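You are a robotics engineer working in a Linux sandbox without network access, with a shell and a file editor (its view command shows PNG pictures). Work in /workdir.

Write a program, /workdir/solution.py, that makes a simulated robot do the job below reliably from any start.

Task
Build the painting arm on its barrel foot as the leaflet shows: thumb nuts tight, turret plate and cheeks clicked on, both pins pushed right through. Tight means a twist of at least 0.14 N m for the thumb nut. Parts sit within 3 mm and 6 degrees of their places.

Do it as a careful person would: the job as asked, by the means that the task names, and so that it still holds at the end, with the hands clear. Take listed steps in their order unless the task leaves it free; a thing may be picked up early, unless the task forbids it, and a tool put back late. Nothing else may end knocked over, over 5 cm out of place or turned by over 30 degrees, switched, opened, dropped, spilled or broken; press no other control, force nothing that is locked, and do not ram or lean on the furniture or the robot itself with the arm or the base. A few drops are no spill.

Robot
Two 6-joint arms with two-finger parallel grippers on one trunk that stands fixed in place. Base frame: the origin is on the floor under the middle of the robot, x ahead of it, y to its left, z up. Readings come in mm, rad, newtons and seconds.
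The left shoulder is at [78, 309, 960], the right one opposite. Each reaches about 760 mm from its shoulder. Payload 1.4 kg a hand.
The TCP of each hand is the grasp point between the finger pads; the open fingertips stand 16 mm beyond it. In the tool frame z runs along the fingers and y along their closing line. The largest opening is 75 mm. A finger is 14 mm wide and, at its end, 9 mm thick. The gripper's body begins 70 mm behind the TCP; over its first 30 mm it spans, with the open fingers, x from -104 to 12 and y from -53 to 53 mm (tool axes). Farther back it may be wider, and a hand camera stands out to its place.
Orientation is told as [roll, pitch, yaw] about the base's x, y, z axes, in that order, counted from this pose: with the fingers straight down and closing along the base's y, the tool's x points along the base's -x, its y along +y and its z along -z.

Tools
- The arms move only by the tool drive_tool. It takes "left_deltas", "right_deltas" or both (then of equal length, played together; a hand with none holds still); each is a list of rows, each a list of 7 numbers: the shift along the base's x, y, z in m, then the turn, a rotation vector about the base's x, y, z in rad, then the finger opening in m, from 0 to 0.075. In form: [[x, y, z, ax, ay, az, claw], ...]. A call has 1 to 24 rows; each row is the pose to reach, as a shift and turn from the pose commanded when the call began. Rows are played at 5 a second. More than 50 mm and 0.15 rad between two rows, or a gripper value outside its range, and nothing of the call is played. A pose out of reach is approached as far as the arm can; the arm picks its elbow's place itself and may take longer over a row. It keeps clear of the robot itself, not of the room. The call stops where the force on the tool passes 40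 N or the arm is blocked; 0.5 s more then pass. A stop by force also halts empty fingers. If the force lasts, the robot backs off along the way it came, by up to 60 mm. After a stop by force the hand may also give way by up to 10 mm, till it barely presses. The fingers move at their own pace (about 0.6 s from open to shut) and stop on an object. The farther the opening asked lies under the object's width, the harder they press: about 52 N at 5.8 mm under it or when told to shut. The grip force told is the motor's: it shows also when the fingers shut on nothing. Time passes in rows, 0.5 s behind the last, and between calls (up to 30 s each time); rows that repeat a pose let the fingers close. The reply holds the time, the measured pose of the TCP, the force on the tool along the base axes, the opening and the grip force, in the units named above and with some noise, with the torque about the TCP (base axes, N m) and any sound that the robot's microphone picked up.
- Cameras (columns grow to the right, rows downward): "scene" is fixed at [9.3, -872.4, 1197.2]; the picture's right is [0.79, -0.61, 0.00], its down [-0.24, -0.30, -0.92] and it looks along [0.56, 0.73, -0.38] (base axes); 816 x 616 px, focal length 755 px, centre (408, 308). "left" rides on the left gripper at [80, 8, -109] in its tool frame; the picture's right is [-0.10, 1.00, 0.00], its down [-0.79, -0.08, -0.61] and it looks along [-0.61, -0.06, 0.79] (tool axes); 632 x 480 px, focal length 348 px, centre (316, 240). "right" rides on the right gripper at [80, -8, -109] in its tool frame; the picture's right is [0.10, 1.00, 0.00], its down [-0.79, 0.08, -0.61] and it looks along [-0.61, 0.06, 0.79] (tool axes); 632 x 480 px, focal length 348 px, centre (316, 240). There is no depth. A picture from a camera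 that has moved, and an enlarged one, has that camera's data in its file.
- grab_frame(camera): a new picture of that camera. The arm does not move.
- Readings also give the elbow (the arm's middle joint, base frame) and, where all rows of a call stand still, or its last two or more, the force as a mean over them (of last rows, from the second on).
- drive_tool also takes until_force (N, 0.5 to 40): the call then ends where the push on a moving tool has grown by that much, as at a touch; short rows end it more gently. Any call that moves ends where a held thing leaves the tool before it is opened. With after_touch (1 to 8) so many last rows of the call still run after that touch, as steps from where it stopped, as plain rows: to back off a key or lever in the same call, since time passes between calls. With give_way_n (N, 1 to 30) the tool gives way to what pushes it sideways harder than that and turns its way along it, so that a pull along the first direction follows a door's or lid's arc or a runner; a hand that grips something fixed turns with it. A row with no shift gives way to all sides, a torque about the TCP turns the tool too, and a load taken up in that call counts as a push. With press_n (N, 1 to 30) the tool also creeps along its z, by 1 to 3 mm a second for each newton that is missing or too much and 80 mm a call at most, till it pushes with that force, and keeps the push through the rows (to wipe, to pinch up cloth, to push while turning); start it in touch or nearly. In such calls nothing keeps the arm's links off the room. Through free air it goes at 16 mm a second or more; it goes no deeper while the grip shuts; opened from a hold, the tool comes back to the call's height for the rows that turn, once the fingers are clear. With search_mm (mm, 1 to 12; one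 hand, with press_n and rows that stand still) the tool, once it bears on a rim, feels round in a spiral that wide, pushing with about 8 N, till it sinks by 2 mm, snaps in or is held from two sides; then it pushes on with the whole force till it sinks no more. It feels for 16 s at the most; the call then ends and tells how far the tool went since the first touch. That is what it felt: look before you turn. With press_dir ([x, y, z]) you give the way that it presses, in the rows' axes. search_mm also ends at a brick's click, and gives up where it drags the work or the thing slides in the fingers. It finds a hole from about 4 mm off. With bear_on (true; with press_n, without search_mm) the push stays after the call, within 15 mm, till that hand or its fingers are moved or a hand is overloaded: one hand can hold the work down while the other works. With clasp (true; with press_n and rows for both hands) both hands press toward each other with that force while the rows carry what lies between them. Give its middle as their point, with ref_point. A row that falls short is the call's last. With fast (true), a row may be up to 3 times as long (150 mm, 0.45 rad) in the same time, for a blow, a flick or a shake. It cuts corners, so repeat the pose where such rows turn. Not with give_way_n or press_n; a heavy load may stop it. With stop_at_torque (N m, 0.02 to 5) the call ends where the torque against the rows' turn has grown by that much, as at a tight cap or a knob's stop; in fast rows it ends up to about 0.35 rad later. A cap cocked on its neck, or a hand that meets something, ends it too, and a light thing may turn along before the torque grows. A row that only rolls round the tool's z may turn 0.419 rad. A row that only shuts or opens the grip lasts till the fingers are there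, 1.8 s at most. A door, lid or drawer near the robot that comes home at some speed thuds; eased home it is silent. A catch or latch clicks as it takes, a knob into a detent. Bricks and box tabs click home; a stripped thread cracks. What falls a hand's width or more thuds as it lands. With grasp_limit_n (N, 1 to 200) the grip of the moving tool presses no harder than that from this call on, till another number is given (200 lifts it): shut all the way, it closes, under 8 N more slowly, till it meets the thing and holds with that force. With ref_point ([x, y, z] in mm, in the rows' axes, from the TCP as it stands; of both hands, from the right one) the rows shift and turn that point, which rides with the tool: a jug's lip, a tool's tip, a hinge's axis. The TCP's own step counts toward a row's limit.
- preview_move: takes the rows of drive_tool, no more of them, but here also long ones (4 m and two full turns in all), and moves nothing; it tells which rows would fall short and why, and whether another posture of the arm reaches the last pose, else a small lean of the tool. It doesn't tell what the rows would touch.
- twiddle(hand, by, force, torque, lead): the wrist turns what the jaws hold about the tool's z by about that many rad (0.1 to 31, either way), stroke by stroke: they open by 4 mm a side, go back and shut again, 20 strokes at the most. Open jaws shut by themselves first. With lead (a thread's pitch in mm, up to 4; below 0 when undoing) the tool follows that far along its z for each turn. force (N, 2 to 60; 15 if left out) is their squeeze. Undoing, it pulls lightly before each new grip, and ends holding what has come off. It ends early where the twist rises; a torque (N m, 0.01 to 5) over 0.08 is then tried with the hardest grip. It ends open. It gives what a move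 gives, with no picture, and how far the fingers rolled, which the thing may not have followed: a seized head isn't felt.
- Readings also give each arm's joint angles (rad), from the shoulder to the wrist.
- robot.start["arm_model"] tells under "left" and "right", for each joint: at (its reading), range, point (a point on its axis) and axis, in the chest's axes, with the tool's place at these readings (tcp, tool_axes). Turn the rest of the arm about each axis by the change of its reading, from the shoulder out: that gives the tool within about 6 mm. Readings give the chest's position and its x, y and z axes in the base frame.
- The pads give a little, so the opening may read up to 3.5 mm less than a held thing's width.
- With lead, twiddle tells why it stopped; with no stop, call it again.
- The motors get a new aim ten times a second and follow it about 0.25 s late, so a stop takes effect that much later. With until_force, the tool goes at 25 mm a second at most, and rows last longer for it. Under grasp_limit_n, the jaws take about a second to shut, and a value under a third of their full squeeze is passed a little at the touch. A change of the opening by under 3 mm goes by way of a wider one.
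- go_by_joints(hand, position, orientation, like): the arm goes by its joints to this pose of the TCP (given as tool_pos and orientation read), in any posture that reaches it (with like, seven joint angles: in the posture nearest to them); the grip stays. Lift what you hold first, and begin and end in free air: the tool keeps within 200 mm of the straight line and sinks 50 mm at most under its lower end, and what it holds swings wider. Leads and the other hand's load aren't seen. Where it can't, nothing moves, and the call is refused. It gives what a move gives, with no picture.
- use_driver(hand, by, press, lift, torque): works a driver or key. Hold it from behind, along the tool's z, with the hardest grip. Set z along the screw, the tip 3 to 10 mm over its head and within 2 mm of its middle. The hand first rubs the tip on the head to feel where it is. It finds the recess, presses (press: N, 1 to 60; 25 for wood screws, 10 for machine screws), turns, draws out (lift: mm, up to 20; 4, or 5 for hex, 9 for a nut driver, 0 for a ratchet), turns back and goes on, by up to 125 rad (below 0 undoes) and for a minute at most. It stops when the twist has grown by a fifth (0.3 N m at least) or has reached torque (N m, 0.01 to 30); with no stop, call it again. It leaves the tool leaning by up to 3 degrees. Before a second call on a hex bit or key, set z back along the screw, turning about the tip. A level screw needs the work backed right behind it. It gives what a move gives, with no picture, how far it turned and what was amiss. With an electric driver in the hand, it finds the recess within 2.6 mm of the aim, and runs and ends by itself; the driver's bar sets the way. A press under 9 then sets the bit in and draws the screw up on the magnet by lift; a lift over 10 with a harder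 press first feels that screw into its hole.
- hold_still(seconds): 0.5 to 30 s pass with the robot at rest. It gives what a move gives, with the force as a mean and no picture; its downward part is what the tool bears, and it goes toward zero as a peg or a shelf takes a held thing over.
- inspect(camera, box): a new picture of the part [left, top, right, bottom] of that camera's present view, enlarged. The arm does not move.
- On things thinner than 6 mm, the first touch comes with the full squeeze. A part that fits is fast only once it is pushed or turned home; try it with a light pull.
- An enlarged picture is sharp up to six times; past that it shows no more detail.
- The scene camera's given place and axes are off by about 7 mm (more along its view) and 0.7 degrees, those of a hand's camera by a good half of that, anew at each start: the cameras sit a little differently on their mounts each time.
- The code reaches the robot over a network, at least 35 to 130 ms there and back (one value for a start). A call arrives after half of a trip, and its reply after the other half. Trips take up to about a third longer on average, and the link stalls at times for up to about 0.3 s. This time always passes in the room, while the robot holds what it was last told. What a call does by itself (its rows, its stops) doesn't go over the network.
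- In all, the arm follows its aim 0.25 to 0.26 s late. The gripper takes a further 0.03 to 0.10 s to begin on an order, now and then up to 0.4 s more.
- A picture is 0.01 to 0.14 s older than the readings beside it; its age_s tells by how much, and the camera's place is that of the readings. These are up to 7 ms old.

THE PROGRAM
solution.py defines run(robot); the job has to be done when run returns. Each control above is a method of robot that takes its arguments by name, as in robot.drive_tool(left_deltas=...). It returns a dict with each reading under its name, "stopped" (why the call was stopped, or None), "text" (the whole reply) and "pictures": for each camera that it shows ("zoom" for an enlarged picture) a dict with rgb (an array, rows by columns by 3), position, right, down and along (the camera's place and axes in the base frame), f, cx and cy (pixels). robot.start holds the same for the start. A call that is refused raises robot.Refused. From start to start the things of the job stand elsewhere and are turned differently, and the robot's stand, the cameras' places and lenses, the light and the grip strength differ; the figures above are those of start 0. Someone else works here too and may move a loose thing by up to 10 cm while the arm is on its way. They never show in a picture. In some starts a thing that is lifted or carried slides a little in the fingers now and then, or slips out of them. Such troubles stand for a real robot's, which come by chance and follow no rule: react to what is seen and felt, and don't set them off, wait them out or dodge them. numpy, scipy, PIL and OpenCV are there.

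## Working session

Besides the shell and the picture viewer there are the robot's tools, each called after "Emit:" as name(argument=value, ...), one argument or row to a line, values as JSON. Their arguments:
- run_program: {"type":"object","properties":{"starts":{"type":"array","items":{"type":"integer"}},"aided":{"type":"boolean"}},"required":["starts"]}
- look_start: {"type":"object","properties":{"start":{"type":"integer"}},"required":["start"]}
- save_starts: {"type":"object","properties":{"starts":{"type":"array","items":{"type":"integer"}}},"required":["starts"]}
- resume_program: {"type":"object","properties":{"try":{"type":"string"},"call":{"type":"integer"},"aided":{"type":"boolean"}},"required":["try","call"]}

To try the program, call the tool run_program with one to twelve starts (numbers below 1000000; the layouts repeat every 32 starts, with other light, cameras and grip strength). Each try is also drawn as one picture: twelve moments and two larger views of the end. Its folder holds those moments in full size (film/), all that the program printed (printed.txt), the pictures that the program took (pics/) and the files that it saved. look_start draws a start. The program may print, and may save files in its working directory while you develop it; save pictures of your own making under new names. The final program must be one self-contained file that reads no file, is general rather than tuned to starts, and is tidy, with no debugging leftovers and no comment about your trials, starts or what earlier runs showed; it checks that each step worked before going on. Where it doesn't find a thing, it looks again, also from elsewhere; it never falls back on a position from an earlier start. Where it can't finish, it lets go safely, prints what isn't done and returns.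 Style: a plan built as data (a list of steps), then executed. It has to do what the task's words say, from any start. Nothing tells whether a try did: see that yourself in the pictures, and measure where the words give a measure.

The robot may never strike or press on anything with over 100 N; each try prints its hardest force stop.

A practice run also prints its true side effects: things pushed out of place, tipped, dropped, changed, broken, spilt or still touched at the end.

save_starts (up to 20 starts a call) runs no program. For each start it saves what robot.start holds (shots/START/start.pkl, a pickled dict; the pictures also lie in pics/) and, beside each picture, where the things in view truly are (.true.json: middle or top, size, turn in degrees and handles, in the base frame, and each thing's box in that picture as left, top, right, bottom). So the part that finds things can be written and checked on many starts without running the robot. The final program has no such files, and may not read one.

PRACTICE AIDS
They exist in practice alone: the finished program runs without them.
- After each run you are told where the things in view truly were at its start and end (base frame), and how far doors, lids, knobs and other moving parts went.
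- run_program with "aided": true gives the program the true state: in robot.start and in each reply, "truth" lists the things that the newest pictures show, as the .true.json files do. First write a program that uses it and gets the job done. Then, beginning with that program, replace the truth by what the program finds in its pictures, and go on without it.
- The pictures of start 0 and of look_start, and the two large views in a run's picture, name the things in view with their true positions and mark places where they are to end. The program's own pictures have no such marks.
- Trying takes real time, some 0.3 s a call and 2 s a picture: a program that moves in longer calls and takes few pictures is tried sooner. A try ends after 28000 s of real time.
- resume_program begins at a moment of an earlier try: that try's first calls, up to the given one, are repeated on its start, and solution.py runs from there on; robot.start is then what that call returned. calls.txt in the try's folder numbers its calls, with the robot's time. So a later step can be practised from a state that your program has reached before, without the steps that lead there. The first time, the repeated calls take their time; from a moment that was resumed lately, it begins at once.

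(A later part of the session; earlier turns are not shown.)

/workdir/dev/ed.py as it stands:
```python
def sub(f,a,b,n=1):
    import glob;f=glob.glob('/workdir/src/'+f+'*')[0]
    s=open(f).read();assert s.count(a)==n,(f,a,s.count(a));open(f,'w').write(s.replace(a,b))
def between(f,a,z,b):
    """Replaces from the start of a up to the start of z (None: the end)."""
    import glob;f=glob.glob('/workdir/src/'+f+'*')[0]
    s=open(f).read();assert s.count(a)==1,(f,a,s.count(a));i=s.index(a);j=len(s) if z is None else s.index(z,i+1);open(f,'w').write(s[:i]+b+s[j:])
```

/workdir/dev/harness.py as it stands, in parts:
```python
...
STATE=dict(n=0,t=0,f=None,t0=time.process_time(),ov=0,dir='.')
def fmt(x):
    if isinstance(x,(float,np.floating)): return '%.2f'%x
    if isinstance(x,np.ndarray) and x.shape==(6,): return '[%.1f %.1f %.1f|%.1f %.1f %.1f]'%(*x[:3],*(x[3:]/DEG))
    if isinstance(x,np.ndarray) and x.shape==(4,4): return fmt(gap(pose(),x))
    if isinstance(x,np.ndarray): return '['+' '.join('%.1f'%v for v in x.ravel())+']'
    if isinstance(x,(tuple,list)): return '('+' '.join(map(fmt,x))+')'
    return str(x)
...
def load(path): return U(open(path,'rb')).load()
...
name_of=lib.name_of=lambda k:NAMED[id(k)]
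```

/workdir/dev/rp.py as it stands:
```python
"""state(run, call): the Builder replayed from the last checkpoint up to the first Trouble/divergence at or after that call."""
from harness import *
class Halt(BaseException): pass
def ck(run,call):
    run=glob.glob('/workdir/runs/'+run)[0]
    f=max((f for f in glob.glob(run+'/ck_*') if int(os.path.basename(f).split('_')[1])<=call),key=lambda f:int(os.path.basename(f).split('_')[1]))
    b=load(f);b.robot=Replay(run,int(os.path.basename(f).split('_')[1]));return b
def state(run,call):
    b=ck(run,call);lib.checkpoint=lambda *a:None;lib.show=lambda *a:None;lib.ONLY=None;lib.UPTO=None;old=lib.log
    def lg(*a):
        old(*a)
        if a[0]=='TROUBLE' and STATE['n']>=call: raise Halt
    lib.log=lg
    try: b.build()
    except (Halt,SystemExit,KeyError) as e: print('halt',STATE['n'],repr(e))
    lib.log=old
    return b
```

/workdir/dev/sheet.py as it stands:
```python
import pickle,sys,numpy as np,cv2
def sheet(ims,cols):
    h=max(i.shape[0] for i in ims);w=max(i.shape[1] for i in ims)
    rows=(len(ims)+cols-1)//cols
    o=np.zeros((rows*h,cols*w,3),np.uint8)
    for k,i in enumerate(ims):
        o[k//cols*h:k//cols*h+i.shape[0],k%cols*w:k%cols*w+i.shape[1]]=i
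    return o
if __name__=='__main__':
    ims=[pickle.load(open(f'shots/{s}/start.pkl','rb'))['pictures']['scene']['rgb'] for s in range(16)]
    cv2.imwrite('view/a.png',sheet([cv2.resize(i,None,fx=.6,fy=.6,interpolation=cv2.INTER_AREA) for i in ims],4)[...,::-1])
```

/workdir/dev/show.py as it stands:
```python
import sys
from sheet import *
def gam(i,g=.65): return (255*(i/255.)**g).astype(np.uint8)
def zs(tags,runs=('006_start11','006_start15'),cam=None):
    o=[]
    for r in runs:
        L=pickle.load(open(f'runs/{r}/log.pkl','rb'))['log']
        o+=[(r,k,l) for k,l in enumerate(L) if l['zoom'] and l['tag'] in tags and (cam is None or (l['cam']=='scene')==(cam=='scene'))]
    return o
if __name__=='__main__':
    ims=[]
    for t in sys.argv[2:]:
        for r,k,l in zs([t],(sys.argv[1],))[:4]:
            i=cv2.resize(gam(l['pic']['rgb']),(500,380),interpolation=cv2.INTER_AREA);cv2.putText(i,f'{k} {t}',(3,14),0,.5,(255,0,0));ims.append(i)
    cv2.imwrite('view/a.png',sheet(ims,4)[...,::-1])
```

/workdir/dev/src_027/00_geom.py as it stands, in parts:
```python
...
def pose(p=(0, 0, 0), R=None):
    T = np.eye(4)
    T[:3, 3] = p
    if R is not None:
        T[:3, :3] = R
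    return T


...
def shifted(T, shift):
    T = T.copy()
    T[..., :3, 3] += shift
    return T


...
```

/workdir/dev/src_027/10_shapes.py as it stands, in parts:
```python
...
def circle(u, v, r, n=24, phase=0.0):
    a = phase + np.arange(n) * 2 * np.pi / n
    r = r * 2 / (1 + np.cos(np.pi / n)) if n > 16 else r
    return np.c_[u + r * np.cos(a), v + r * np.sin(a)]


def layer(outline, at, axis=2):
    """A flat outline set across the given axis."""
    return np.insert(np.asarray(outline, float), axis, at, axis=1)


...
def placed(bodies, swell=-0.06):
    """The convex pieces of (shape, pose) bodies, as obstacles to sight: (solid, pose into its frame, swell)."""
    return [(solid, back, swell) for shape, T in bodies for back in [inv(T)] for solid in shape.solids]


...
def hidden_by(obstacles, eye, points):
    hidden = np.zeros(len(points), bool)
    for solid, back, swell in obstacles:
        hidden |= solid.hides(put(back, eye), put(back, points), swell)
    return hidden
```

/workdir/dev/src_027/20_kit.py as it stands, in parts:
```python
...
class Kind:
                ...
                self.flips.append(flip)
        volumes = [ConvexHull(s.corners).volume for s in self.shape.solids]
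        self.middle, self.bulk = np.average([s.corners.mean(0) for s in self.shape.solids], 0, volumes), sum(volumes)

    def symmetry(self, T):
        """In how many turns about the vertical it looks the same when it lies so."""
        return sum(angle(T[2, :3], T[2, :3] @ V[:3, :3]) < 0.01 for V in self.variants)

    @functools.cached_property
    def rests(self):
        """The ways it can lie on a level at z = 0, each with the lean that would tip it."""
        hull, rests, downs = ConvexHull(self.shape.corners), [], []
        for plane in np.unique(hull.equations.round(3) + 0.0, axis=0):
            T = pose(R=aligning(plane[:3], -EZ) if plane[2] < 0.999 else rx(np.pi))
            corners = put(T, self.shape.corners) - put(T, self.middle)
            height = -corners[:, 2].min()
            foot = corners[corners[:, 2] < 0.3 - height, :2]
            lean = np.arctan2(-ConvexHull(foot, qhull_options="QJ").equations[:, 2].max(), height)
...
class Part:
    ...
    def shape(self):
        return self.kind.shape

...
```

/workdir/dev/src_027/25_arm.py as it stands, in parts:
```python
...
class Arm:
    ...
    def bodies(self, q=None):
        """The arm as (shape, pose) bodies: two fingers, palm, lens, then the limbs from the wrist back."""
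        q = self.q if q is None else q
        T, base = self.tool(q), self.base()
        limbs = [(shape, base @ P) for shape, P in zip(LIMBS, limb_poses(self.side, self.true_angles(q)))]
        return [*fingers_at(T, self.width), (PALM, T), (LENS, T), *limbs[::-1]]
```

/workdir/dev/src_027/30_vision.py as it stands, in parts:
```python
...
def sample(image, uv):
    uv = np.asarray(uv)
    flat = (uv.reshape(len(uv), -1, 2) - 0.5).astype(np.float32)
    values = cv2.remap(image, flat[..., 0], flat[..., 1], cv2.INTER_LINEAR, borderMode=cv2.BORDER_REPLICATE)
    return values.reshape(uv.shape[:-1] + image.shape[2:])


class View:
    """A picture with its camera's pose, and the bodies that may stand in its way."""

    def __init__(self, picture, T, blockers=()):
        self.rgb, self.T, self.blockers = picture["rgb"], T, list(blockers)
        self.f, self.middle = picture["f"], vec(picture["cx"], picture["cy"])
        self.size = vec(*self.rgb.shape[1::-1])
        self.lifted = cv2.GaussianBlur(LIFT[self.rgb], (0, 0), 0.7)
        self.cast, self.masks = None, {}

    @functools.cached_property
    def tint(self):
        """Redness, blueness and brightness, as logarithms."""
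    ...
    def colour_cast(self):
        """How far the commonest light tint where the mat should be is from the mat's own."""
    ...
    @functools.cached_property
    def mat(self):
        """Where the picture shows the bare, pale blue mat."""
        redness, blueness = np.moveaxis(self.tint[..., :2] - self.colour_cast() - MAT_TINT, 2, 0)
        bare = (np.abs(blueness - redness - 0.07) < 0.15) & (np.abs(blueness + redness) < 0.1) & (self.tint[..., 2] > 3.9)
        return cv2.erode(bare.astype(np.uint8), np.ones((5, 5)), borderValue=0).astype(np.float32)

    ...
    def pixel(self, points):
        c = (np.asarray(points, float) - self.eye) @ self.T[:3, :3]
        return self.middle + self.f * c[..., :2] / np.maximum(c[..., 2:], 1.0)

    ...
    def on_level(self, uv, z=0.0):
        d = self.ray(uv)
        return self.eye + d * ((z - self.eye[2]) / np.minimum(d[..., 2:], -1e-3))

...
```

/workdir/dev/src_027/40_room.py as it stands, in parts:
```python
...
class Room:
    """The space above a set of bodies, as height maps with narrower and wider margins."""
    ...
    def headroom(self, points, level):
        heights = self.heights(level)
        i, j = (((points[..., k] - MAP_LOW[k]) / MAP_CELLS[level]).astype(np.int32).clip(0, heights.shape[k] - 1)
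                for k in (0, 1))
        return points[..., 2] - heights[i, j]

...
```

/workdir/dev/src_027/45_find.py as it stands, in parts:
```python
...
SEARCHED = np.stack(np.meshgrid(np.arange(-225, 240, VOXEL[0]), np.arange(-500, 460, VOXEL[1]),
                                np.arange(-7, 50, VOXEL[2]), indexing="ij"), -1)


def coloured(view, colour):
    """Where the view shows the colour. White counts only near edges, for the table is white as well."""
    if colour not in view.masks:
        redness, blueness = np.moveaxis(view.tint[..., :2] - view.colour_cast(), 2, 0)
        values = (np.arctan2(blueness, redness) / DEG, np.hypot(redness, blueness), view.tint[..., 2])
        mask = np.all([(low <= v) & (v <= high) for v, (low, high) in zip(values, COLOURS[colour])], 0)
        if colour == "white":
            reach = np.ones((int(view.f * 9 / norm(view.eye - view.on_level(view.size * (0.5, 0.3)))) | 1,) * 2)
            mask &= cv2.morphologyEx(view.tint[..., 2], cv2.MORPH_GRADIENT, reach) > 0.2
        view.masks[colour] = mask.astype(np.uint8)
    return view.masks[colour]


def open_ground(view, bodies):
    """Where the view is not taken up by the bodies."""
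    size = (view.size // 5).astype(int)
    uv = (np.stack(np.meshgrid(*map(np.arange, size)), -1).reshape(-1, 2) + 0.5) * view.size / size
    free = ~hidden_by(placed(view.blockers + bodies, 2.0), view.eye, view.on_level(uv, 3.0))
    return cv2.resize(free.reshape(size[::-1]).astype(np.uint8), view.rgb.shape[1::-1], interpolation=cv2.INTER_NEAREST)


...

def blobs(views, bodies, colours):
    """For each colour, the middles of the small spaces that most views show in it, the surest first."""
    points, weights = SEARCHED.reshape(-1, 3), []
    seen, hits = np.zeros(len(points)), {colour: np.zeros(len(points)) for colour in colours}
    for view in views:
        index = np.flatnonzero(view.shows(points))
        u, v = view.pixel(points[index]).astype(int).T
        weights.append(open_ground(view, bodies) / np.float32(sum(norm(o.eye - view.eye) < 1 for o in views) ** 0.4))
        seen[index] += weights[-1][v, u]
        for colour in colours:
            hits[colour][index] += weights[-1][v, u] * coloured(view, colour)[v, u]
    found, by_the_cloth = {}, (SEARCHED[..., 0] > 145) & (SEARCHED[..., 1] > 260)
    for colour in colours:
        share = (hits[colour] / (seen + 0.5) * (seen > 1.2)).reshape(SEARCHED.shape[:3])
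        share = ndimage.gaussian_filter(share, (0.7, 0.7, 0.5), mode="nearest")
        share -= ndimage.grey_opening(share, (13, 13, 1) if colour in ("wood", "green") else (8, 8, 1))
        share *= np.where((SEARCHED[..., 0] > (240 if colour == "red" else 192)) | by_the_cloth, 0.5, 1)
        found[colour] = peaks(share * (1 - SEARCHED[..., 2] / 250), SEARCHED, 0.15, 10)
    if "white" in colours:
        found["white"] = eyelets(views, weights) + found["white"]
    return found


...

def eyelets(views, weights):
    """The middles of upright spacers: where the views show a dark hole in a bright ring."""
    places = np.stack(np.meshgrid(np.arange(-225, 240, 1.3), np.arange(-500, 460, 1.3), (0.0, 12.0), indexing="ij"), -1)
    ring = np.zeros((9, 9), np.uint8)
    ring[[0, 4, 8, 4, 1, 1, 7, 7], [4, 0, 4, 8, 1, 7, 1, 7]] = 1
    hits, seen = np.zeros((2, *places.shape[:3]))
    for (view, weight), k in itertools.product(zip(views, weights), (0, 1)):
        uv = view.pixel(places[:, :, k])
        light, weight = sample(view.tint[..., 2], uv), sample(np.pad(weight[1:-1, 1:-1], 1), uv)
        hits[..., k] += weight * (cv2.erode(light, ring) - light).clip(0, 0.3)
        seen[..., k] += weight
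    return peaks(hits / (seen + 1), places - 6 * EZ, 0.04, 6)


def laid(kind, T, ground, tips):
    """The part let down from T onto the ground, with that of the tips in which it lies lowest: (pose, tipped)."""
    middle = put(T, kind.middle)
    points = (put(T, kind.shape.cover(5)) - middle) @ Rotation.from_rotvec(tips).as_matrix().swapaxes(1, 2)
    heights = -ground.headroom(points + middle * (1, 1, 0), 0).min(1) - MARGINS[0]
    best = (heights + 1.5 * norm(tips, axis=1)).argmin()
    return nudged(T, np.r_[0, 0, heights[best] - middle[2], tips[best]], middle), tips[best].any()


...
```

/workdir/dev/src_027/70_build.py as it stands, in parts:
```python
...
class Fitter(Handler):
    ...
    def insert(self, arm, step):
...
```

```bash
cd /workdir; cat dev/harness.py; cat dev/lg.sh; cat dev/tab.py; ls; free -m
```

```text
"""Dev harness: logging robot, checkpoints, offline replay."""
import os
os.environ.setdefault('OMP_NUM_THREADS','1');os.environ.setdefault('OPENBLAS_NUM_THREADS','1')
import lib,pickle,time,io,json,traceback,glob
from lib import *
cv2.setNumThreads(1)
STATE=dict(n=0,t=0,f=None,t0=time.process_time(),ov=0,dir='.')
def fmt(x):
    if isinstance(x,(float,np.floating)): return '%.2f'%x
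    if isinstance(x,np.ndarray) and x.shape==(6,): return '[%.1f %.1f %.1f|%.1f %.1f %.1f]'%(*x[:3],*(x[3:]/DEG))
    if isinstance(x,np.ndarray) and x.shape==(4,4): return fmt(gap(pose(),x))
    if isinstance(x,np.ndarray): return '['+' '.join('%.1f'%v for v in x.ravel())+']'
    if isinstance(x,(tuple,list)): return '('+' '.join(map(fmt,x))+')'
    return str(x)
def log(*a):
    if STATE['f'] is None: STATE['f']=open(STATE['dir']+'/log.txt','w')
    STATE['f'].write('%d '%STATE['n']+' '.join(map(fmt,a))+'\n');STATE['f'].flush()
def show(tag,views,bodies):
    os.makedirs(STATE['dir']+'/ov',exist_ok=True)
    for k,v in enumerate(views):
        cv2.imwrite(STATE['dir']+'/ov/%04d_%s_%d.jpg'%(STATE['n'],tag.replace(' ','_'),k),draw(v,bodies,'%d %s'%(STATE['n'],tag))[...,::-1],[1,90])
lib.log=log;lib.show=show
NAMED={id(v):k for k,v in vars(lib).items() if isinstance(v,(Kind,Shape))}
NAMED.update({id(v.shape):k+'.shape' for k,v in vars(lib).items() if isinstance(v,Kind)})
NAMED.update({id(v):'PLAN[%d]'%k for k,v in enumerate(PLAN)});NAMED.update({id(v):'FINGERS[%d]'%k for k,v in FINGERS.items()})
NAMED.update({id(v):'LIMBS[%d]'%k for k,v in enumerate(LIMBS)})
def slim(d): return {k:v for k,v in d.items() if k not in('lifted','tint','mat','masks')}
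def unslim(v,d): v.__dict__.update(d);v.masks={};v.lifted=cv2.GaussianBlur(LIFT[v.rgb],(0,0),0.7)
View.__getstate__=lambda s:slim(s.__dict__);View.__setstate__=unslim
class P(pickle.Pickler):
    def persistent_id(s,o): return 'None' if isinstance(o,(Logged,Replay)) else NAMED.get(id(o))
class U(pickle.Unpickler):
    def persistent_load(s,k): return eval(k,vars(lib))
def dump(o,path):
    with open(path,'wb') as f: P(f).dump(o)
def load(path): return U(open(path,'rb')).load()
def strip(r):
    r=dict(r);r['pictures']={k:{a:b for a,b in p.items() if a!='rgb'} for k,p in r.get('pictures',{}).items()};return r
import hashlib
def key(r): return hashlib.md5(repr([r.get('time_s'),r.get('right_tool_pos'),r.get('left_force')]+[(k,p['rgb'][::9,::9].sum()) for k,p in r.get('pictures',{}).items()]).encode()).hexdigest()[:12]
class Cap(BaseException): pass
class Logged:
    def __init__(s,robot,n=0):
        s.robot=robot;s.start=robot.start;s.Refused=robot.Refused;s.f=open('replies.pkl','wb');STATE['n']=n;s.truth=robot.start.get('truth',[])
        pickle.dump((n,'start',{},strip(s.start)),s.f)
    def __getattr__(s,name):
        def f(**k):
            STATE['n']+=1
            if STATE['n']>MODE.get('cap',2000): raise Cap('call cap')
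            try: r=getattr(s.robot,name)(**k)
            except s.Refused as e: log('REFUSED',name,e);raise
            STATE['key']=key(r);pickle.dump((STATE['n'],name,k,strip(r)),s.f);s.f.flush();s.truth=r.get('truth',s.truth)
            if name not in('grab_frame','inspect'):
                extra=[l for l in r['text'].split('\n') if l.strip() and l.split(':')[0] not in r and 'picture' not in l[:12]]
                if extra or r['stopped']: log('  >',name,{a:b for a,b in k.items() if 'deltas' not in a},'STOP %s'%r['stopped'] if r['stopped'] else '',' / '.join(extra)[:420])
            return r
        return f
def replies(run):
    f=open(run+'/replies.pkl','rb');o=[]
    while True:
        try: o.append(pickle.load(f))
        except EOFError: return o
@functools.cache
def pic_numbers(run):
    nums=sorted({int(os.path.basename(f).split('_')[0]) for f in glob.glob(run+'/pics/*.png')});calls=[x[0] for x in replies(run) if x[1] in('grab_frame','inspect')]
    return {0:0,**dict(zip(calls,nums[len(nums)-len(calls):]))}
def with_rgb(run,n,r):
    r=dict(r);r['pictures']={k:dict(p,rgb=cv2.imread(f'{run}/pics/{pic_numbers(run)[n]:03d}_{k}.png')[...,::-1].copy()) for k,p in r['pictures'].items()};return r
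class Replay:
    Refused=KeyError
    def __init__(s,run,n=0):
        s.run=run;s.R={x[0]:x for x in replies(run)};STATE['n']=n;STATE['dir']='/workdir/view'
        if n==0: s.start=with_rgb(run,0,s.R[0][3])
    def __getattr__(s,name):
        def f(**k):
            STATE['n']+=1;n,nm,_,r=s.R[STATE['n']]
            if nm!=name: raise SystemExit(f'replay diverged at {n}: {nm} vs {name}')
            return with_rgb(s.run,n,r)
        return f
def checkpoint(b,tag=''):
    path='ck_%d_%s.pkl'%(STATE['n'],STATE.get('key'));dump(b,path);log('CHECKPOINT',tag,'cpu %.0f'%time.process_time())
lib.checkpoint=checkpoint
def resync(b,arm):
    if MODE.get('resync') and not getattr(arm,'synced',0) and not arm.load:
        W=pose(arm.read[:3,3]-limb_poses(arm.side,arm.q)[3][:3,3])@arm.aim;arm.synced=1
        b.call('go_by_joints',hand=arm.hand,position=W[:3,3].round(1).tolist(),orientation=Rotation.from_matrix(W[:3,:3]@DOWN).as_euler('xyz').tolist())
lib.resync=resync;MODE={}
def begin(robot):
    """A fresh Builder, or the one of the checkpoint named in dev/mode.json when resumed."""
    mode=json.load(open('/workdir/dev/mode.json'));mode.update(mode.get(os.getcwd().split('start')[-1],{}));MODE.update(mode);lib.ONLY=mode.get('only');log(os.getcwd())
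    if robot.start.get('time_s',1)==0: return Builder(Logged(robot)),mode
    f=sorted(glob.glob('/workdir/runs/*/ck_*_%s.pkl'%key(robot.start))) or glob.glob('/workdir/runs/%s*/ck_%d_*.pkl'%(mode['run'],mode['call']))
    b=load(f[-1]);[b.__dict__.setdefault(k,v) for k,v in dict(missing=[],snaps=0,pops=0).items()];b.robot=Logged(robot,int(os.path.basename(f[-1]).split('_')[1]));log('resumed',f[-1]);mode.update(mode.get('call%d'%STATE['n'],{}));b.__dict__.update(mode.get('set',{}));return b,mode
name_of=lib.name_of=lambda k:NAMED[id(k)]
#!/bin/bash
# lg.sh RUN [from-regex] [to-regex]: the log without the chatter
f=$(ls -d /workdir/runs/$1* | head -1)/log.txt
grep -v ${ALL:+-e zzzz} -e ' look ' -e ' find ' -e flips ${KEEP:+-e zzzz} $f | { [ -n "$REFIT" ] && cat || grep -v refit; } | sed -e 's/STOP stopped in/STOP/; s/the force on the tool changed by as much as was asked.*//; s/.press_dir.: \[[^]]*\]//; s/drive_tool//' | sed -n "/${2:-.}/,/${3:-END}/p" | cut -c1-${W:-210}
"""Per step: calls / pushes / pokes."""
import sys,glob,re
runs=[r for a in sys.argv[1:] for r in sorted(glob.glob('runs/'+a+'*'))];T={}
for r in runs:
    step=None
    for l in open(r+'/log.txt'):
        w=l.split()
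        if len(w)<2 or not w[0].isdigit(): continue
        if step: e[0]=int(w[0])-n0
        if w[1]=='CHECKPOINT': step=' '.join(w[2:-2]);n0=int(w[0]);e=T.setdefault(step,{}).setdefault(r,[0,0,0,0])
        elif step: e[1]+=w[1]=='pushed';e[2]+=w[1]=='poked';e[3]+=w[1]=='TROUBLE'
print(' '*12+''.join('%-10s'%r[5:].replace('_start',':') for r in runs))
for s,d in T.items(): print('%-12s'%s[:11]+''.join('%-10s'%('%d/%d'%tuple(d[r][:2])+'p'*d[r][2]+'!'*min(d[r][3],3) if r in d else '') for r in runs))
dev
pics
runs
shots
solution.py
src
start0
view
               total        used        free      shared  buff/cache   available
Mem:            3987         369        3453          13         412        3618
Swap:              0           0           0
```

```bash
cd /workdir; grep -h 'END cpu' runs/027*/log.txt; python - <<'E'
import re,glob,numpy as np
rows=[]
for f in sorted(glob.glob('runs/027*/log.txt')):
    step=None
    for l in open(f):
        w=l.split()
        if len(w)>2 and w[1]=='CHECKPOINT': step=' '.join(w[2:-2])
        if len(w)>2 and w[1]=='creep':
            v=list(map(float,re.findall(r'-?\d+\.\d+',l)))
            k=0 if 'pin' in step else 2;s=1 if k==0 else -1
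            rows.append((step,v[0],s*v[1+k],-s*v[7+k]))
for step in dict.fromkeys(r[0] for r in rows):
    R=np.array([r[1:] for r in rows if r[0]==step]);prog=R[:,0]-R[:,1]
    free=prog>2.5;st=(prog<1.2)&(R[:,1]>2)
    print('%-14s free n=%3d F pct'%(step,free.sum()),np.percentile(R[free,2],[5,50,95]).round(1) if free.any() else '','| stalled n=%d F'%st.sum(),np.percentile(R[st,2],[5,50,95]).round(1) if st.any() else '')
E
```

```text
1906 END cpu 256.08 MB 486
1721 END cpu 258.83 MB 489
1323 END cpu 331.26 MB 619
1817 END cpu 253.85 MB 488
1848 END cpu 254.82 MB 486
1188 END cpu 393.56 MB 656
1427 END cpu 360.78 MB 669
2701 END cpu 349.27 MB 486
battery        free n= 57 F pct [-0.3  0.3  1. ] | stalled n=1 F [0.4 0.4 0.4]
base servo     free n= 48 F pct [-0.7  0.   1.1] | stalled n=3 F [0.6 2.2 3.1]
far spacer     free n= 57 F pct [-0.1  0.6  2.8] | stalled n=8 F [3.  5.1 9.6]
near spacer    free n= 66 F pct [-0.3  0.4  1.4] | stalled n=10 F [5.7 7.4 9.1]
bridge plate   free n= 49 F pct [-0.7  0.3  5. ] | stalled n=16 F [ 4.4  6.3 11.1]
far thumb nut  free n= 18 F pct [-0.3  0.4  2.3] | stalled n=7 F [2.  4.8 8.8]
near thumb nut free n= 18 F pct [-0.6  0.5  2.7] | stalled n=3 F [0.5 5.3 5.6]
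bearing ring   free n= 28 F pct [-0.3  0.4  1.8] | stalled n=5 F [ 1.5  4.4 10.7]
turret plate   free n= 12 F pct [-0.3  0.7  3. ] | stalled n=0 F 
far cheek      free n= 13 F pct [-0.3  0.3  3.3] | stalled n=6 F [-0.4  1.6  5. ]
near cheek     free n= 22 F pct [0.1 1.1 4.9] | stalled n=12 F [2.2 3.6 6.7]
upper link     free n= 62 F pct [-0.6  0.2  0.7] | stalled n=5 F [0. 2. 5.]
shoulder pin   free n= 69 F pct [1.  2.1 7.5] | stalled n=11 F [ 3.9 11.7 15.8]
forearm        free n=115 F pct [-0.7  0.2  0.6] | stalled n=34 F [-1.5 -0.   2.5]
elbow pin      free n= 53 F pct [0.8 2.5 3.2] | stalled n=1 F [2.8 2.8 2.8]
wrist block    free n= 34 F pct [-0.2  0.8  1.9] | stalled n=13 F [-0.   2.4  2.8]
wrist servo    free n= 15 F pct [-0.2  0.8  1.5] | stalled n=0 F 
brush          free n= 78 F pct [0.5 1.1 1.8] | stalled n=10 F [0.9 3.8 5.1]
```

```bash
cd /workdir; W=150 dev/lg.sh 027_start4 'CHECKPOINT wrist block' 'CHECKPOINT wrist servo' | head -70
```

```text
1452 CHECKPOINT wrist block cpu 207
1452 plan fit right 2.43 32 32 None [-17.3 -198.2 21.6|65.6 126.6 -23.7]
1463 at grasp [0.9 0.5 -0.4|-0.2 -0.3 0.3] [-2.3 -0.1 1.7]
1464 closed 32 31.50 [0.9 1.2 0.0|-0.2 -0.3 0.1] [-1.3 0.5 2.2]
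1467 lifted 31.50 [-0.5 -0.1 0.4|0.2 -0.2 0.2]
1476 MISS [1.5 5.0 -31.6|0.4 -0.3 0.3] [-3.6 -0.4 -1.4]
1478 ran up [0.5 -0.3 -22.0|0.2 -0.4 -0.0]
1480 ran up [0.4 0.0 -23.7|-0.0 -0.1 0.0]
1485 MISS [0.4 -0.4 -23.0|0.0 -0.2 -0.2] [3.3 0.3 0.8]
1486 creep 25.05 [0.2 0.1 -21.3|0.0 -0.3 -0.1] [3.9 0.7 1.0]
1487 creep 21.25 [-0.0 0.1 -17.5|0.0 -0.2 -0.1] [4.5 0.3 1.1]
1488 creep 17.54 [-0.4 0.0 -14.6|0.0 -0.1 -0.1] [4.4 0.5 0.9]
1489 creep 14.64 [0.1 0.1 -10.9|0.0 -0.3 -0.1] [4.5 0.6 0.9]
1490 creep 10.90 [0.4 0.2 -6.8|0.0 -0.2 -0.1] [3.5 0.4 0.7]
1491 creep 6.76 [0.1 0.2 -3.7|0.0 -0.1 -0.1] [3.0 0.5 0.6]
1492 creep 3.66 [0.1 -0.2 -1.0|-0.1 0.1 -0.1] [3.9 0.3 1.9]
1493 creep 0.97 [0.1 -0.2 -1.0|-0.1 0.1 -0.1] [3.6 0.3 1.5]
1493 pushed [0.1 -0.2 1.0|-0.1 0.1 -0.1] [3.6 0.3 1.5]
1498 MISS [-0.1 0.5 -1.0|1.2 -1.4 -0.3] [3.3 0.2 1.2]
1505 LET GO [0.0 1.1 -0.5|-0.1 -1.4 -0.2] False
1505 PLACED wrist block [0.0 1.1 -0.5|-0.1 -1.4 -0.2]
1505 CHECKPOINT wrist servo cpu 214
```

```bash
cd /workdir; W=170 dev/lg.sh 027_start6 'CHECKPOINT turret' 'LOST' | head -20; W=250 dev/lg.sh 027_start6 '^110[0-9] ' '^112[0-9] '| head -14; cat dev/t_tur.py; grep -h 'plan tow' runs/02[4-7]*/log.txt | cut -c1-120 | head -30
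```

```text
1181 CHECKPOINT turret plate cpu 198
1181 plan tow left 3.22 57 67.00 None [67.7 205.4 25.5|78.9 121.5 -27.9]
1191 at grasp [0.2 -0.3 -1.8|0.3 0.1 0.2] [-4.0 0.1 0.1]
1192 at grasp [-0.1 -0.2 -1.4|0.3 0.1 0.2] [-4.2 1.2 -0.4]
1193 closed 57 50.20 [-2.1 0.1 -2.4|0.0 0.4 -0.1] [-1.7 0.3 0.4]
1200 LOST TURRET [70.3 180.2 8.1|-0.0 -0.0 0.5]
1104 stroke 200 18.60 56.27 [0.0 -14.0 3.0] [-3.5 -2.2 2.3]
1109 stroke 200 18.50 56.55 [5.0 17.0 6.0] [2.3 1.5 2.8]
1114 stroke 200 18.20 54.69 [-10.0 -5.0 30.0] [1.6 1.8 3.6]
1116 REFUSED  row 1 steps farther than a row can; nothing moved
1116 TROUBLE near thumb nut row 1 steps farther than a row can; nothing moved
1119 sweep right [-0.0 -6.7 21.7|-110.4 110.4 29.6] 105.00
1125 NUT -0.17
from harness import *
STATE['dir']='view'
import rp
b=rp.ck('027_start6',1181)
print(fmt(b.arms[0].base()),fmt(b.arms[1].base()))
part=[p for p in b.parts if p.kind is TURRET][0]
for dx in (-60,-40,-20,-10,0,10,20):
    T=shifted(part.T,dx*EX)
    h=Holds(b.room(part),b.arms,TURRET)
    c=h.at(T,-EZ,20)
    arm=b.arms[1];tools=(T@h.grasps.tools)[0]
    q=arm.rough_joints(tools);lw=leeway(q)
    ok=np.isfinite(c[1,0])
    print(dx,ok.sum(),(lw>0.08).sum(),(lw>0).sum(),[ (round(angle(t[:3,2],-EZ)/DEG),np.round(qq,2).tolist()) for t,qq in zip(tools[ok][:2],q[ok][:2])])
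51 plan tow left 1.19 15 15.00 None [-190.6 244.5 9.5|-5.3 -176.8 -0.1]
55 plan tow left 1.53 15 15.00 None [126.3 282.4 8.7|2.3 156.0 -0.5]
75 plan tow left 3.31 26.00 33.48 None [141.4 126.1 6.4|-8.3 137.1 4.0]
205 plan tow left 3.28 26.00 33.48 None [141.4 126.1 6.4|-8.3 137.1 4.0]
55 plan tow right 1.18 56 56.00 None [167.4 -41.9 8.8|-41.2 130.0 17.2]
892 plan tow left 2.73 57 64.48 None [68.6 204.1 21.7|86.7 107.1 -38.6]
93 plan tow right 2.87 32 39.48 None [229.0 48.0 10.1|-50.2 123.9 22.3]
157 plan tow right 2.30 12.00 12.00 None [100.5 -137.4 25.3|-4.5 140.8 -0.7]
1181 plan tow left 3.22 57 67.00 None [67.7 205.4 25.5|78.9 121.5 -27.9]
1420 plan tow left 3.30 57 65.40 None [118.9 223.9 18.2|48.3 128.3 -28.5]
```

```bash
cd /workdir; cat dev/lib.py; cat > /tmp/e1.py <<'E'
import sys;sys.path.insert(0,'/workdir/dev')
from ed import *
# memory
sub('30','''class View:
    """A picture with''','''def recent(method):
    """A property that is kept for the last few objects only, to spare memory."""
    return property(functools.lru_cache(6)(method))


class View:
    """A picture with''')
sub('30','''        self.lifted = cv2.GaussianBlur(LIFT[self.rgb], (0, 0), 0.7)
        self.cast, self.masks = None, {}

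    @functools.cached_property
    def tint(self):''','''        self.cast = None

    @recent
    def lifted(self):
        """The picture with its dark tones spread out."""
        return cv2.GaussianBlur(LIFT[self.rgb], (0, 0), 0.7)

    @recent
    def tint(self):''')
sub('30','''    @functools.cached_property
    def mat(self):''','''    @recent
    def mat(self):''')
between('45','def coloured(','def open_ground','''@functools.lru_cache(24)
def coloured(view, colour):
    """Where the view shows the colour. White counts only near edges, for the table is white as well."""
    redness, blueness = np.moveaxis(view.tint[..., :2] - view.colour_cast().astype(np.float32), 2, 0)
    values = (np.arctan2(blueness, redness) / DEG, np.hypot(redness, blueness), view.tint[..., 2])
    mask = np.all([(low <= v) & (v <= high) for v, (low, high) in zip(values, COLOURS[colour])], 0)
    if colour == "white":
        reach = np.ones((int(view.f * 9 / norm(view.eye - view.on_level(view.size * (0.5, 0.3)))) | 1,) * 2)
        mask &= cv2.morphologyEx(view.tint[..., 2], cv2.MORPH_GRADIENT, reach) > 0.2
    return mask.astype(np.uint8)


''')
sub('45','''def open_ground(view, bodies):
    """Where the view is not taken up by the bodies."""
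''','''def open_ground(view, views, bodies):
    """A weight for each pixel: none where the bodies take it up, less if other views share the standpoint."""
''')
sub('45','''    return cv2.resize(free.reshape(size[::-1]).astype(np.uint8), view.rgb.shape[1::-1], interpolation=cv2.INTER_NEAREST)
''','''    weight = free.reshape(size[::-1]) / sum(norm(other.eye - view.eye) < 1 for other in views) ** 0.4
    return np.pad(weight[1:-1, 1:-1], 1).astype(np.float32)


def weighed(view, ground, points):
    """The pixels of the points, and what the view counts for there."""
    uv = view.pixel(points)
    return uv, sample(ground, uv * ground.shape[::-1] / view.size)
''')
between('45','def blobs(','    found, by_the_cloth','''def blobs(views, grounds, colours):
    """For each colour, the middles of the small spaces that most views show in it, the surest first."""
    points = SEARCHED.reshape(len(SEARCHED), -1, 3)
    seen, hits = 0, dict.fromkeys(colours, 0)
    for view, ground in zip(views, grounds):
        uv, weight = weighed(view, ground, points)
        seen += weight
        for colour in colours:
            hits[colour] += weight * sample(coloured(view, colour), uv)
''')
sub('45','eyelets(views, weights) + found','eyelets(views, grounds) + found')
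sub('45','def eyelets(views, weights):','def eyelets(views, grounds):')
sub('45','''    for (view, weight), k in itertools.product(zip(views, weights), (0, 1)):
        uv = view.pixel(places[:, :, k])
        light, weight = sample(view.tint[..., 2], uv), sample(np.pad(weight[1:-1, 1:-1], 1), uv)
''','''    for (view, ground), k in itertools.product(zip(views, grounds), (0, 1)):
        uv, weight = weighed(view, ground, places[:, :, k])
        light = sample(view.tint[..., 2], uv)
''')
sub('45','''def laid(kind, T, ground, tips):''','''class EdgeMaps:
    """Maps of the table at several heights: how clearly the views agree on an edge there, for each direction."""
    STEP, DIRECTIONS = 2.0, 8
    PLACES = layer(np.stack(np.meshgrid(np.arange(-230, 250, STEP), np.arange(-500, 460, STEP), indexing="ij"), -1)
                   .reshape(-1, 2), 0).reshape(240, 480, 3)

    def __init__(self, views, grounds, heights):
        turns_ = np.arange(self.DIRECTIONS) * np.pi / self.DIRECTIONS
        totals, seen = {z: np.zeros((self.DIRECTIONS, 240, 480), np.float32) for z in heights}, dict.fromkeys(heights, 0.7)
        for (view, ground), z in itertools.product(zip(views, grounds), heights):
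            uv, weight = weighed(view, ground, self.PLACES + z * EZ)
            box_ = ndimage.find_objects(weight > 0)
            if box_:
                sheet = sample(view.lifted, uv[box_[0]])
                gx, gy = (cv2.Sobel(sheet, -1, k, 1 - k) / 8 for k in (0, 1))
                xx, xy, yy = ((a * b).sum(2) for a, b in ((gx, gx), (gx, gy), (gy, gy)))
                across_ = [np.sqrt(np.abs(xx * s * s - 2 * xy * s * c + yy * c * c))
                           for c, s in np.c_[np.cos(turns_), np.sin(turns_)].astype(np.float32)]
                clean = (across_ - 1.3 * np.roll(across_, self.DIRECTIONS // 2, 0) - 1).clip(0)
                totals[z][(slice(None), *box_[0])] += weight[box_[0]] * clean / (clean + 4)
            seen[z] += weight
        self.maps = {z: ndimage.gaussian_filter(totals[z] / seen[z], (0, 0.8, 0.8)) for z in heights}


def laid(kind, T, ground, tips):''')
E
python /tmp/e1.py; sed -i 's/^def unslim(v,d):.*/def unslim(v,d): v.__dict__.update(slim(d))/' dev/harness.py; grep -n 'lifted\|masks' dev/show.py dev/lib.py
```

```text
import glob,os,pickle,sys,time,json
for _f in sorted(glob.glob('/workdir/src/[0-9]*.py')): exec(compile(open(_f).read(),_f,'exec'))
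np.set_printoptions(precision=2,suppress=True,linewidth=170)
def sheet(ims,cols):
    h=max(i.shape[0] for i in ims);w=max(i.shape[1] for i in ims);rows=(len(ims)+cols-1)//cols
    o=np.zeros((rows*h,cols*w,3),np.uint8)
    for k,i in enumerate(ims): o[k//cols*h:k//cols*h+i.shape[0],k%cols*w:k%cols*w+i.shape[1]]=i
    return o
def save(ims,c,name='a',scale=1):
    o=sheet(ims,c)
    if scale!=1: o=cv2.resize(o,None,fx=scale,fy=scale,interpolation=cv2.INTER_AREA)
    cv2.imwrite(f'/workdir/view/{name}.png',np.ascontiguousarray(o[...,::-1]))
def gam(i,g=.65): return (255*(i/255.)**g).astype(np.uint8)
def draw(v,bodies,text='',im=None,col=((255,0,0),(0,255,0),(0,255,255),(255,0,255),(255,255,0))):
    im=gam(v.rgb) if im is None else im
    for k,(s,T) in enumerate(bodies):
        P=v.outline(s,T,v.obstacles([b for j,b in enumerate(bodies) if j!=k],put(T,s.centre),s.radius),900)[0]
        for u in v.pixel(P): cv2.circle(im,(int((u[0]-.5)*16),int((u[1]-.5)*16)),10,col[k%len(col)],-1,cv2.LINE_AA,4)
    if text: cv2.putText(im,text,(3,18),0,.6,(0,0,0),3);cv2.putText(im,text,(3,18),0,.6,(255,255,0),1)
    return im
def ortho(v,T,w,h,s,step=5):
    W,H=int(w*s),int(h*s);u,vv=np.meshgrid((np.arange(W)-W/2)/s,(H/2-np.arange(H))/s)
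    im=gam(sample(v.rgb,v.pixel(put(T,np.stack([u,vv,0*u],-1)))),.6);o=im.copy()
    for x in np.arange(-400,400,step):
        c=(255,0,0) if x%(2*step)==0 else (0,160,255)
        a=int(round(W/2+x*s));cv2.line(o,(a,0),(a,H),c);a=int(round(H/2-x*s));cv2.line(o,(0,a),(W,a),c)
    im=cv2.addWeighted(im,.75,o,.25,0)
    for x in np.arange(-400,400,2*step):
        cv2.putText(im,f'{x:g}',(int(W/2+x*s)-8,12),0,.4,(255,0,0));cv2.putText(im,f'{x:g}',(0,int(H/2-x*s)+4),0,.4,(255,0,0))
    return im
```

```bash
cd /workdir; cat > /tmp/e2.py <<'E'
import sys;sys.path.insert(0,'/workdir/dev')
from ed import *
between('45','class EdgeMaps:','def laid(','''def edge_maps(views, grounds, heights):
    """For each height, maps of how clearly the views agree on an edge there: one for each of eight directions."""
    maps, seen = np.zeros((len(heights), 8, *SHEET.shape[:2]), np.float32), np.full((len(heights), 1, *SHEET.shape[:2]), 0.7)
    for (view, ground), (k, z) in itertools.product(zip(views, grounds), enumerate(heights)):
        uv, weight = weighed(view, ground, SHEET + z * EZ)
        seen[k] += weight
        for rows, columns in ndimage.find_objects((weight > 0).astype(int)):
            sheet = sample(view.lifted, uv[rows, columns])
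            slopes = np.array([cv2.Sobel(sheet, -1, axis, 1 - axis) / 8 for axis in (0, 1)])
            steepness = norm(np.tensordot(circle(0, 0, 1, 16)[4:12].astype(np.float32), slopes, 1), axis=-1)
            clean = (steepness - 1.3 * np.roll(steepness, 4, 0) - 1).clip(0)
            maps[k, :, rows, columns] += weight[rows, columns] * clean / (clean + 4)
    maps /= seen
    return ndimage.gaussian_filter(maps, (0, 0, 0.8, 0.8), output=maps)


def top_edges(shape, T):
    """Points and tangents of the level edges that show from above, in four groups by their direction and side."""
    a, b = shape.n1 @ T[2, :3], shape.n2 @ T[2, :3]
    shown = np.where(shape.smooth, a * b < 0, np.maximum(a, b) > 0.3) & (np.abs(shape.tangents @ T[2, :3]) < 0.5)
    shown &= (shape.weights == 1) & ~hidden_by(placed([(shape, T)]), 2000 * EZ, put(T, shape.points))
    points, tangents = put(T, shape.points[shown]), shape.tangents[shown] @ T[:3, :3].T
    axis = np.abs(tangents[:, :2]).argmin(1)
    group = 2 * axis + (points[np.arange(len(points)), axis] > 0)
    groups = [np.flatnonzero(group == k) for k in np.unique(group)]
    return [(points[index], tangents[index]) for g in groups for index in [g[np.linspace(0, len(g) - 1, 12).astype(int)]]]


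def outlined(kind, views, grounds, bodies, most=8):
    """Poses in which a part that lies flat would account for the most edges, whatever their colour."""
    rests = [(rest, top_edges(kind.shape, rest)) for rest, lean in kind.rests if lean > 20 * DEG]
    levels, floor = (TABLE, 0, 8), -Room(bodies).headroom(SHEET, 0) - MARGINS[0]
    heights = np.unique([np.round((points[:, 2] + level) / 4) * 4 for _, edges in rests for points, _ in edges for level in levels])
    maps, (best, poses) = edge_maps(views, grounds, heights), np.zeros((2, *floor.shape))
    maps, tried = np.pad(maps, [(0, 0), (0, 0), (50, 50), (50, 50)]), []
    for (rest, edges), level in itertools.product(rests, levels):
        borne = ndimage.maximum_filter(np.abs(floor - level) < 1, 7)
        for yaw in np.arange(0, 359 / kind.symmetry(rest), min(20, 240 / kind.shape.radius)) * DEG:
            score = np.zeros(floor.shape, np.float32)
            for points, tangents in edges:
                sheets = np.abs(points[:, 2:] + level - heights).argmin(1)
                directions = np.rint((np.arctan2(tangents[:, 1], tangents[:, 0]) + yaw) * 8 / np.pi).astype(int) % 8
                rows, columns = np.rint(points @ rz(yaw).T / 2 + 50).astype(int).T[:2]
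                score += np.sqrt(sum(maps[k, d, i:i + len(floor), j:j + floor.shape[1]]
                                     for k, d, i, j in zip(sheets, directions, rows, columns))) / len(edges)
            poses[borne & (score > best)] = len(tried)
            best = np.maximum(best, score * borne)
            tried.append(pose(level * EZ, rz(yaw)) @ rest)
    tops_ = np.argwhere(best == ndimage.maximum_filter(best, 7))
    return [shifted(tried[int(poses[i, j])], SHEET[i, j]) for i, j in sorted(tops_, key=lambda ij: -best[tuple(ij)])[:most]]


''')
sub('45','''                                np.arange(-7, 50, VOXEL[2]), indexing="ij"), -1)
''','''                                np.arange(-7, 50, VOXEL[2]), indexing="ij"), -1)
SHEET = np.stack(np.meshgrid(np.arange(-230, 250, 2.0), np.arange(-500, 460, 2.0), 0, indexing="ij"), -1)[:, :, 0]
''')
E
python /tmp/e2.py; cat > dev/t_edge.py <<'E'
import sys
from harness import *
import rp
STATE['dir']='view'
def err(kind,T,T0): return min((gap(T0@pose(kind.shape.centre),T@v@pose(kind.shape.centre)) for v in kind.variants),key=lambda g:norm(g[3:]))
for a in sys.argv[1:]:
    b,views=load(min(glob.glob(f'dev/cases/027_start{a}_*'),key=lambda f:int(f[:-4].split('_')[-1])))
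    b.parts=rp.ck(f'027_start{a}',55).parts;b.lost=[]
    for part in list(b.parts[1:]):
        if name_of(part.kind) not in os.environ.get('K','BRIDGE TURRET RING FOREARM BLOCK BATTERY WRIST_SERVO').split(): continue
        t=time.time();bodies=b.bodies(part);grounds=[open_ground(v,views,[x for x in bodies if x[0] is not STANDS]+[(CLOTH,pose())]) for v in views]
        c=outlined(part.kind,views,grounds,bodies);t1=time.time()-t
        d=[norm(err(part.kind,T,part.T)[:3]) for T in c];k=int(np.argmin(d))
        print(a,name_of(part.kind),'rank',k,fmt(err(part.kind,c[k],part.T)),'%.1fs'%t1,flush=True)
import resource;print(resource.getrusage(0).ru_maxrss//1024)
E
python dev/t_edge.py 3 5
```

```text
3 BRIDGE rank 0 [1.0 -1.0 0.0|0.0 0.0 0.0] 6.2s
3 RING rank 0 [0.0 -1.0 0.0|0.0 0.0 -4.2] 5.7s
3 TURRET rank 0 [2.0 -0.5 0.0|0.0 0.0 -3.5] 7.8s
3 FOREARM rank 1 [0.7 -0.3 -0.1|4.8 175.6 0.5] 19.3s
3 BLOCK rank 6 [-17.2 30.3 -1.1|-22.1 63.4 -59.4] 13.3s
3 BATTERY rank 0 [0.2 -1.0 0.0|-0.8 0.1 -0.8] 15.2s
3 WRIST_SERVO rank 1 [-0.7 1.7 -0.3|0.1 -0.0 -0.3] 15.6s
5 BRIDGE rank 0 [1.0 1.0 0.0|0.0 0.0 0.0] 6.9s
5 RING rank 0 [2.0 1.0 0.0|0.0 0.0 -4.2] 6.4s
5 TURRET rank 0 [2.0 1.5 0.0|180.0 0.0 0.0] 7.7s
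5 FOREARM rank 1 [0.7 3.8 -3.1|-60.9 161.6 -0.9] 17.4s
5 BLOCK rank 2 [-1.5 -1.6 -5.5|37.3 151.9 0.0] 10.9s
5 BATTERY rank 0 [-0.1 0.8 0.0|0.0 -0.0 4.0] 14.9s
5 WRIST_SERVO rank 0 [-1.0 0.0 0.1|0.4 0.5 -1.9] 14.2s
395
```

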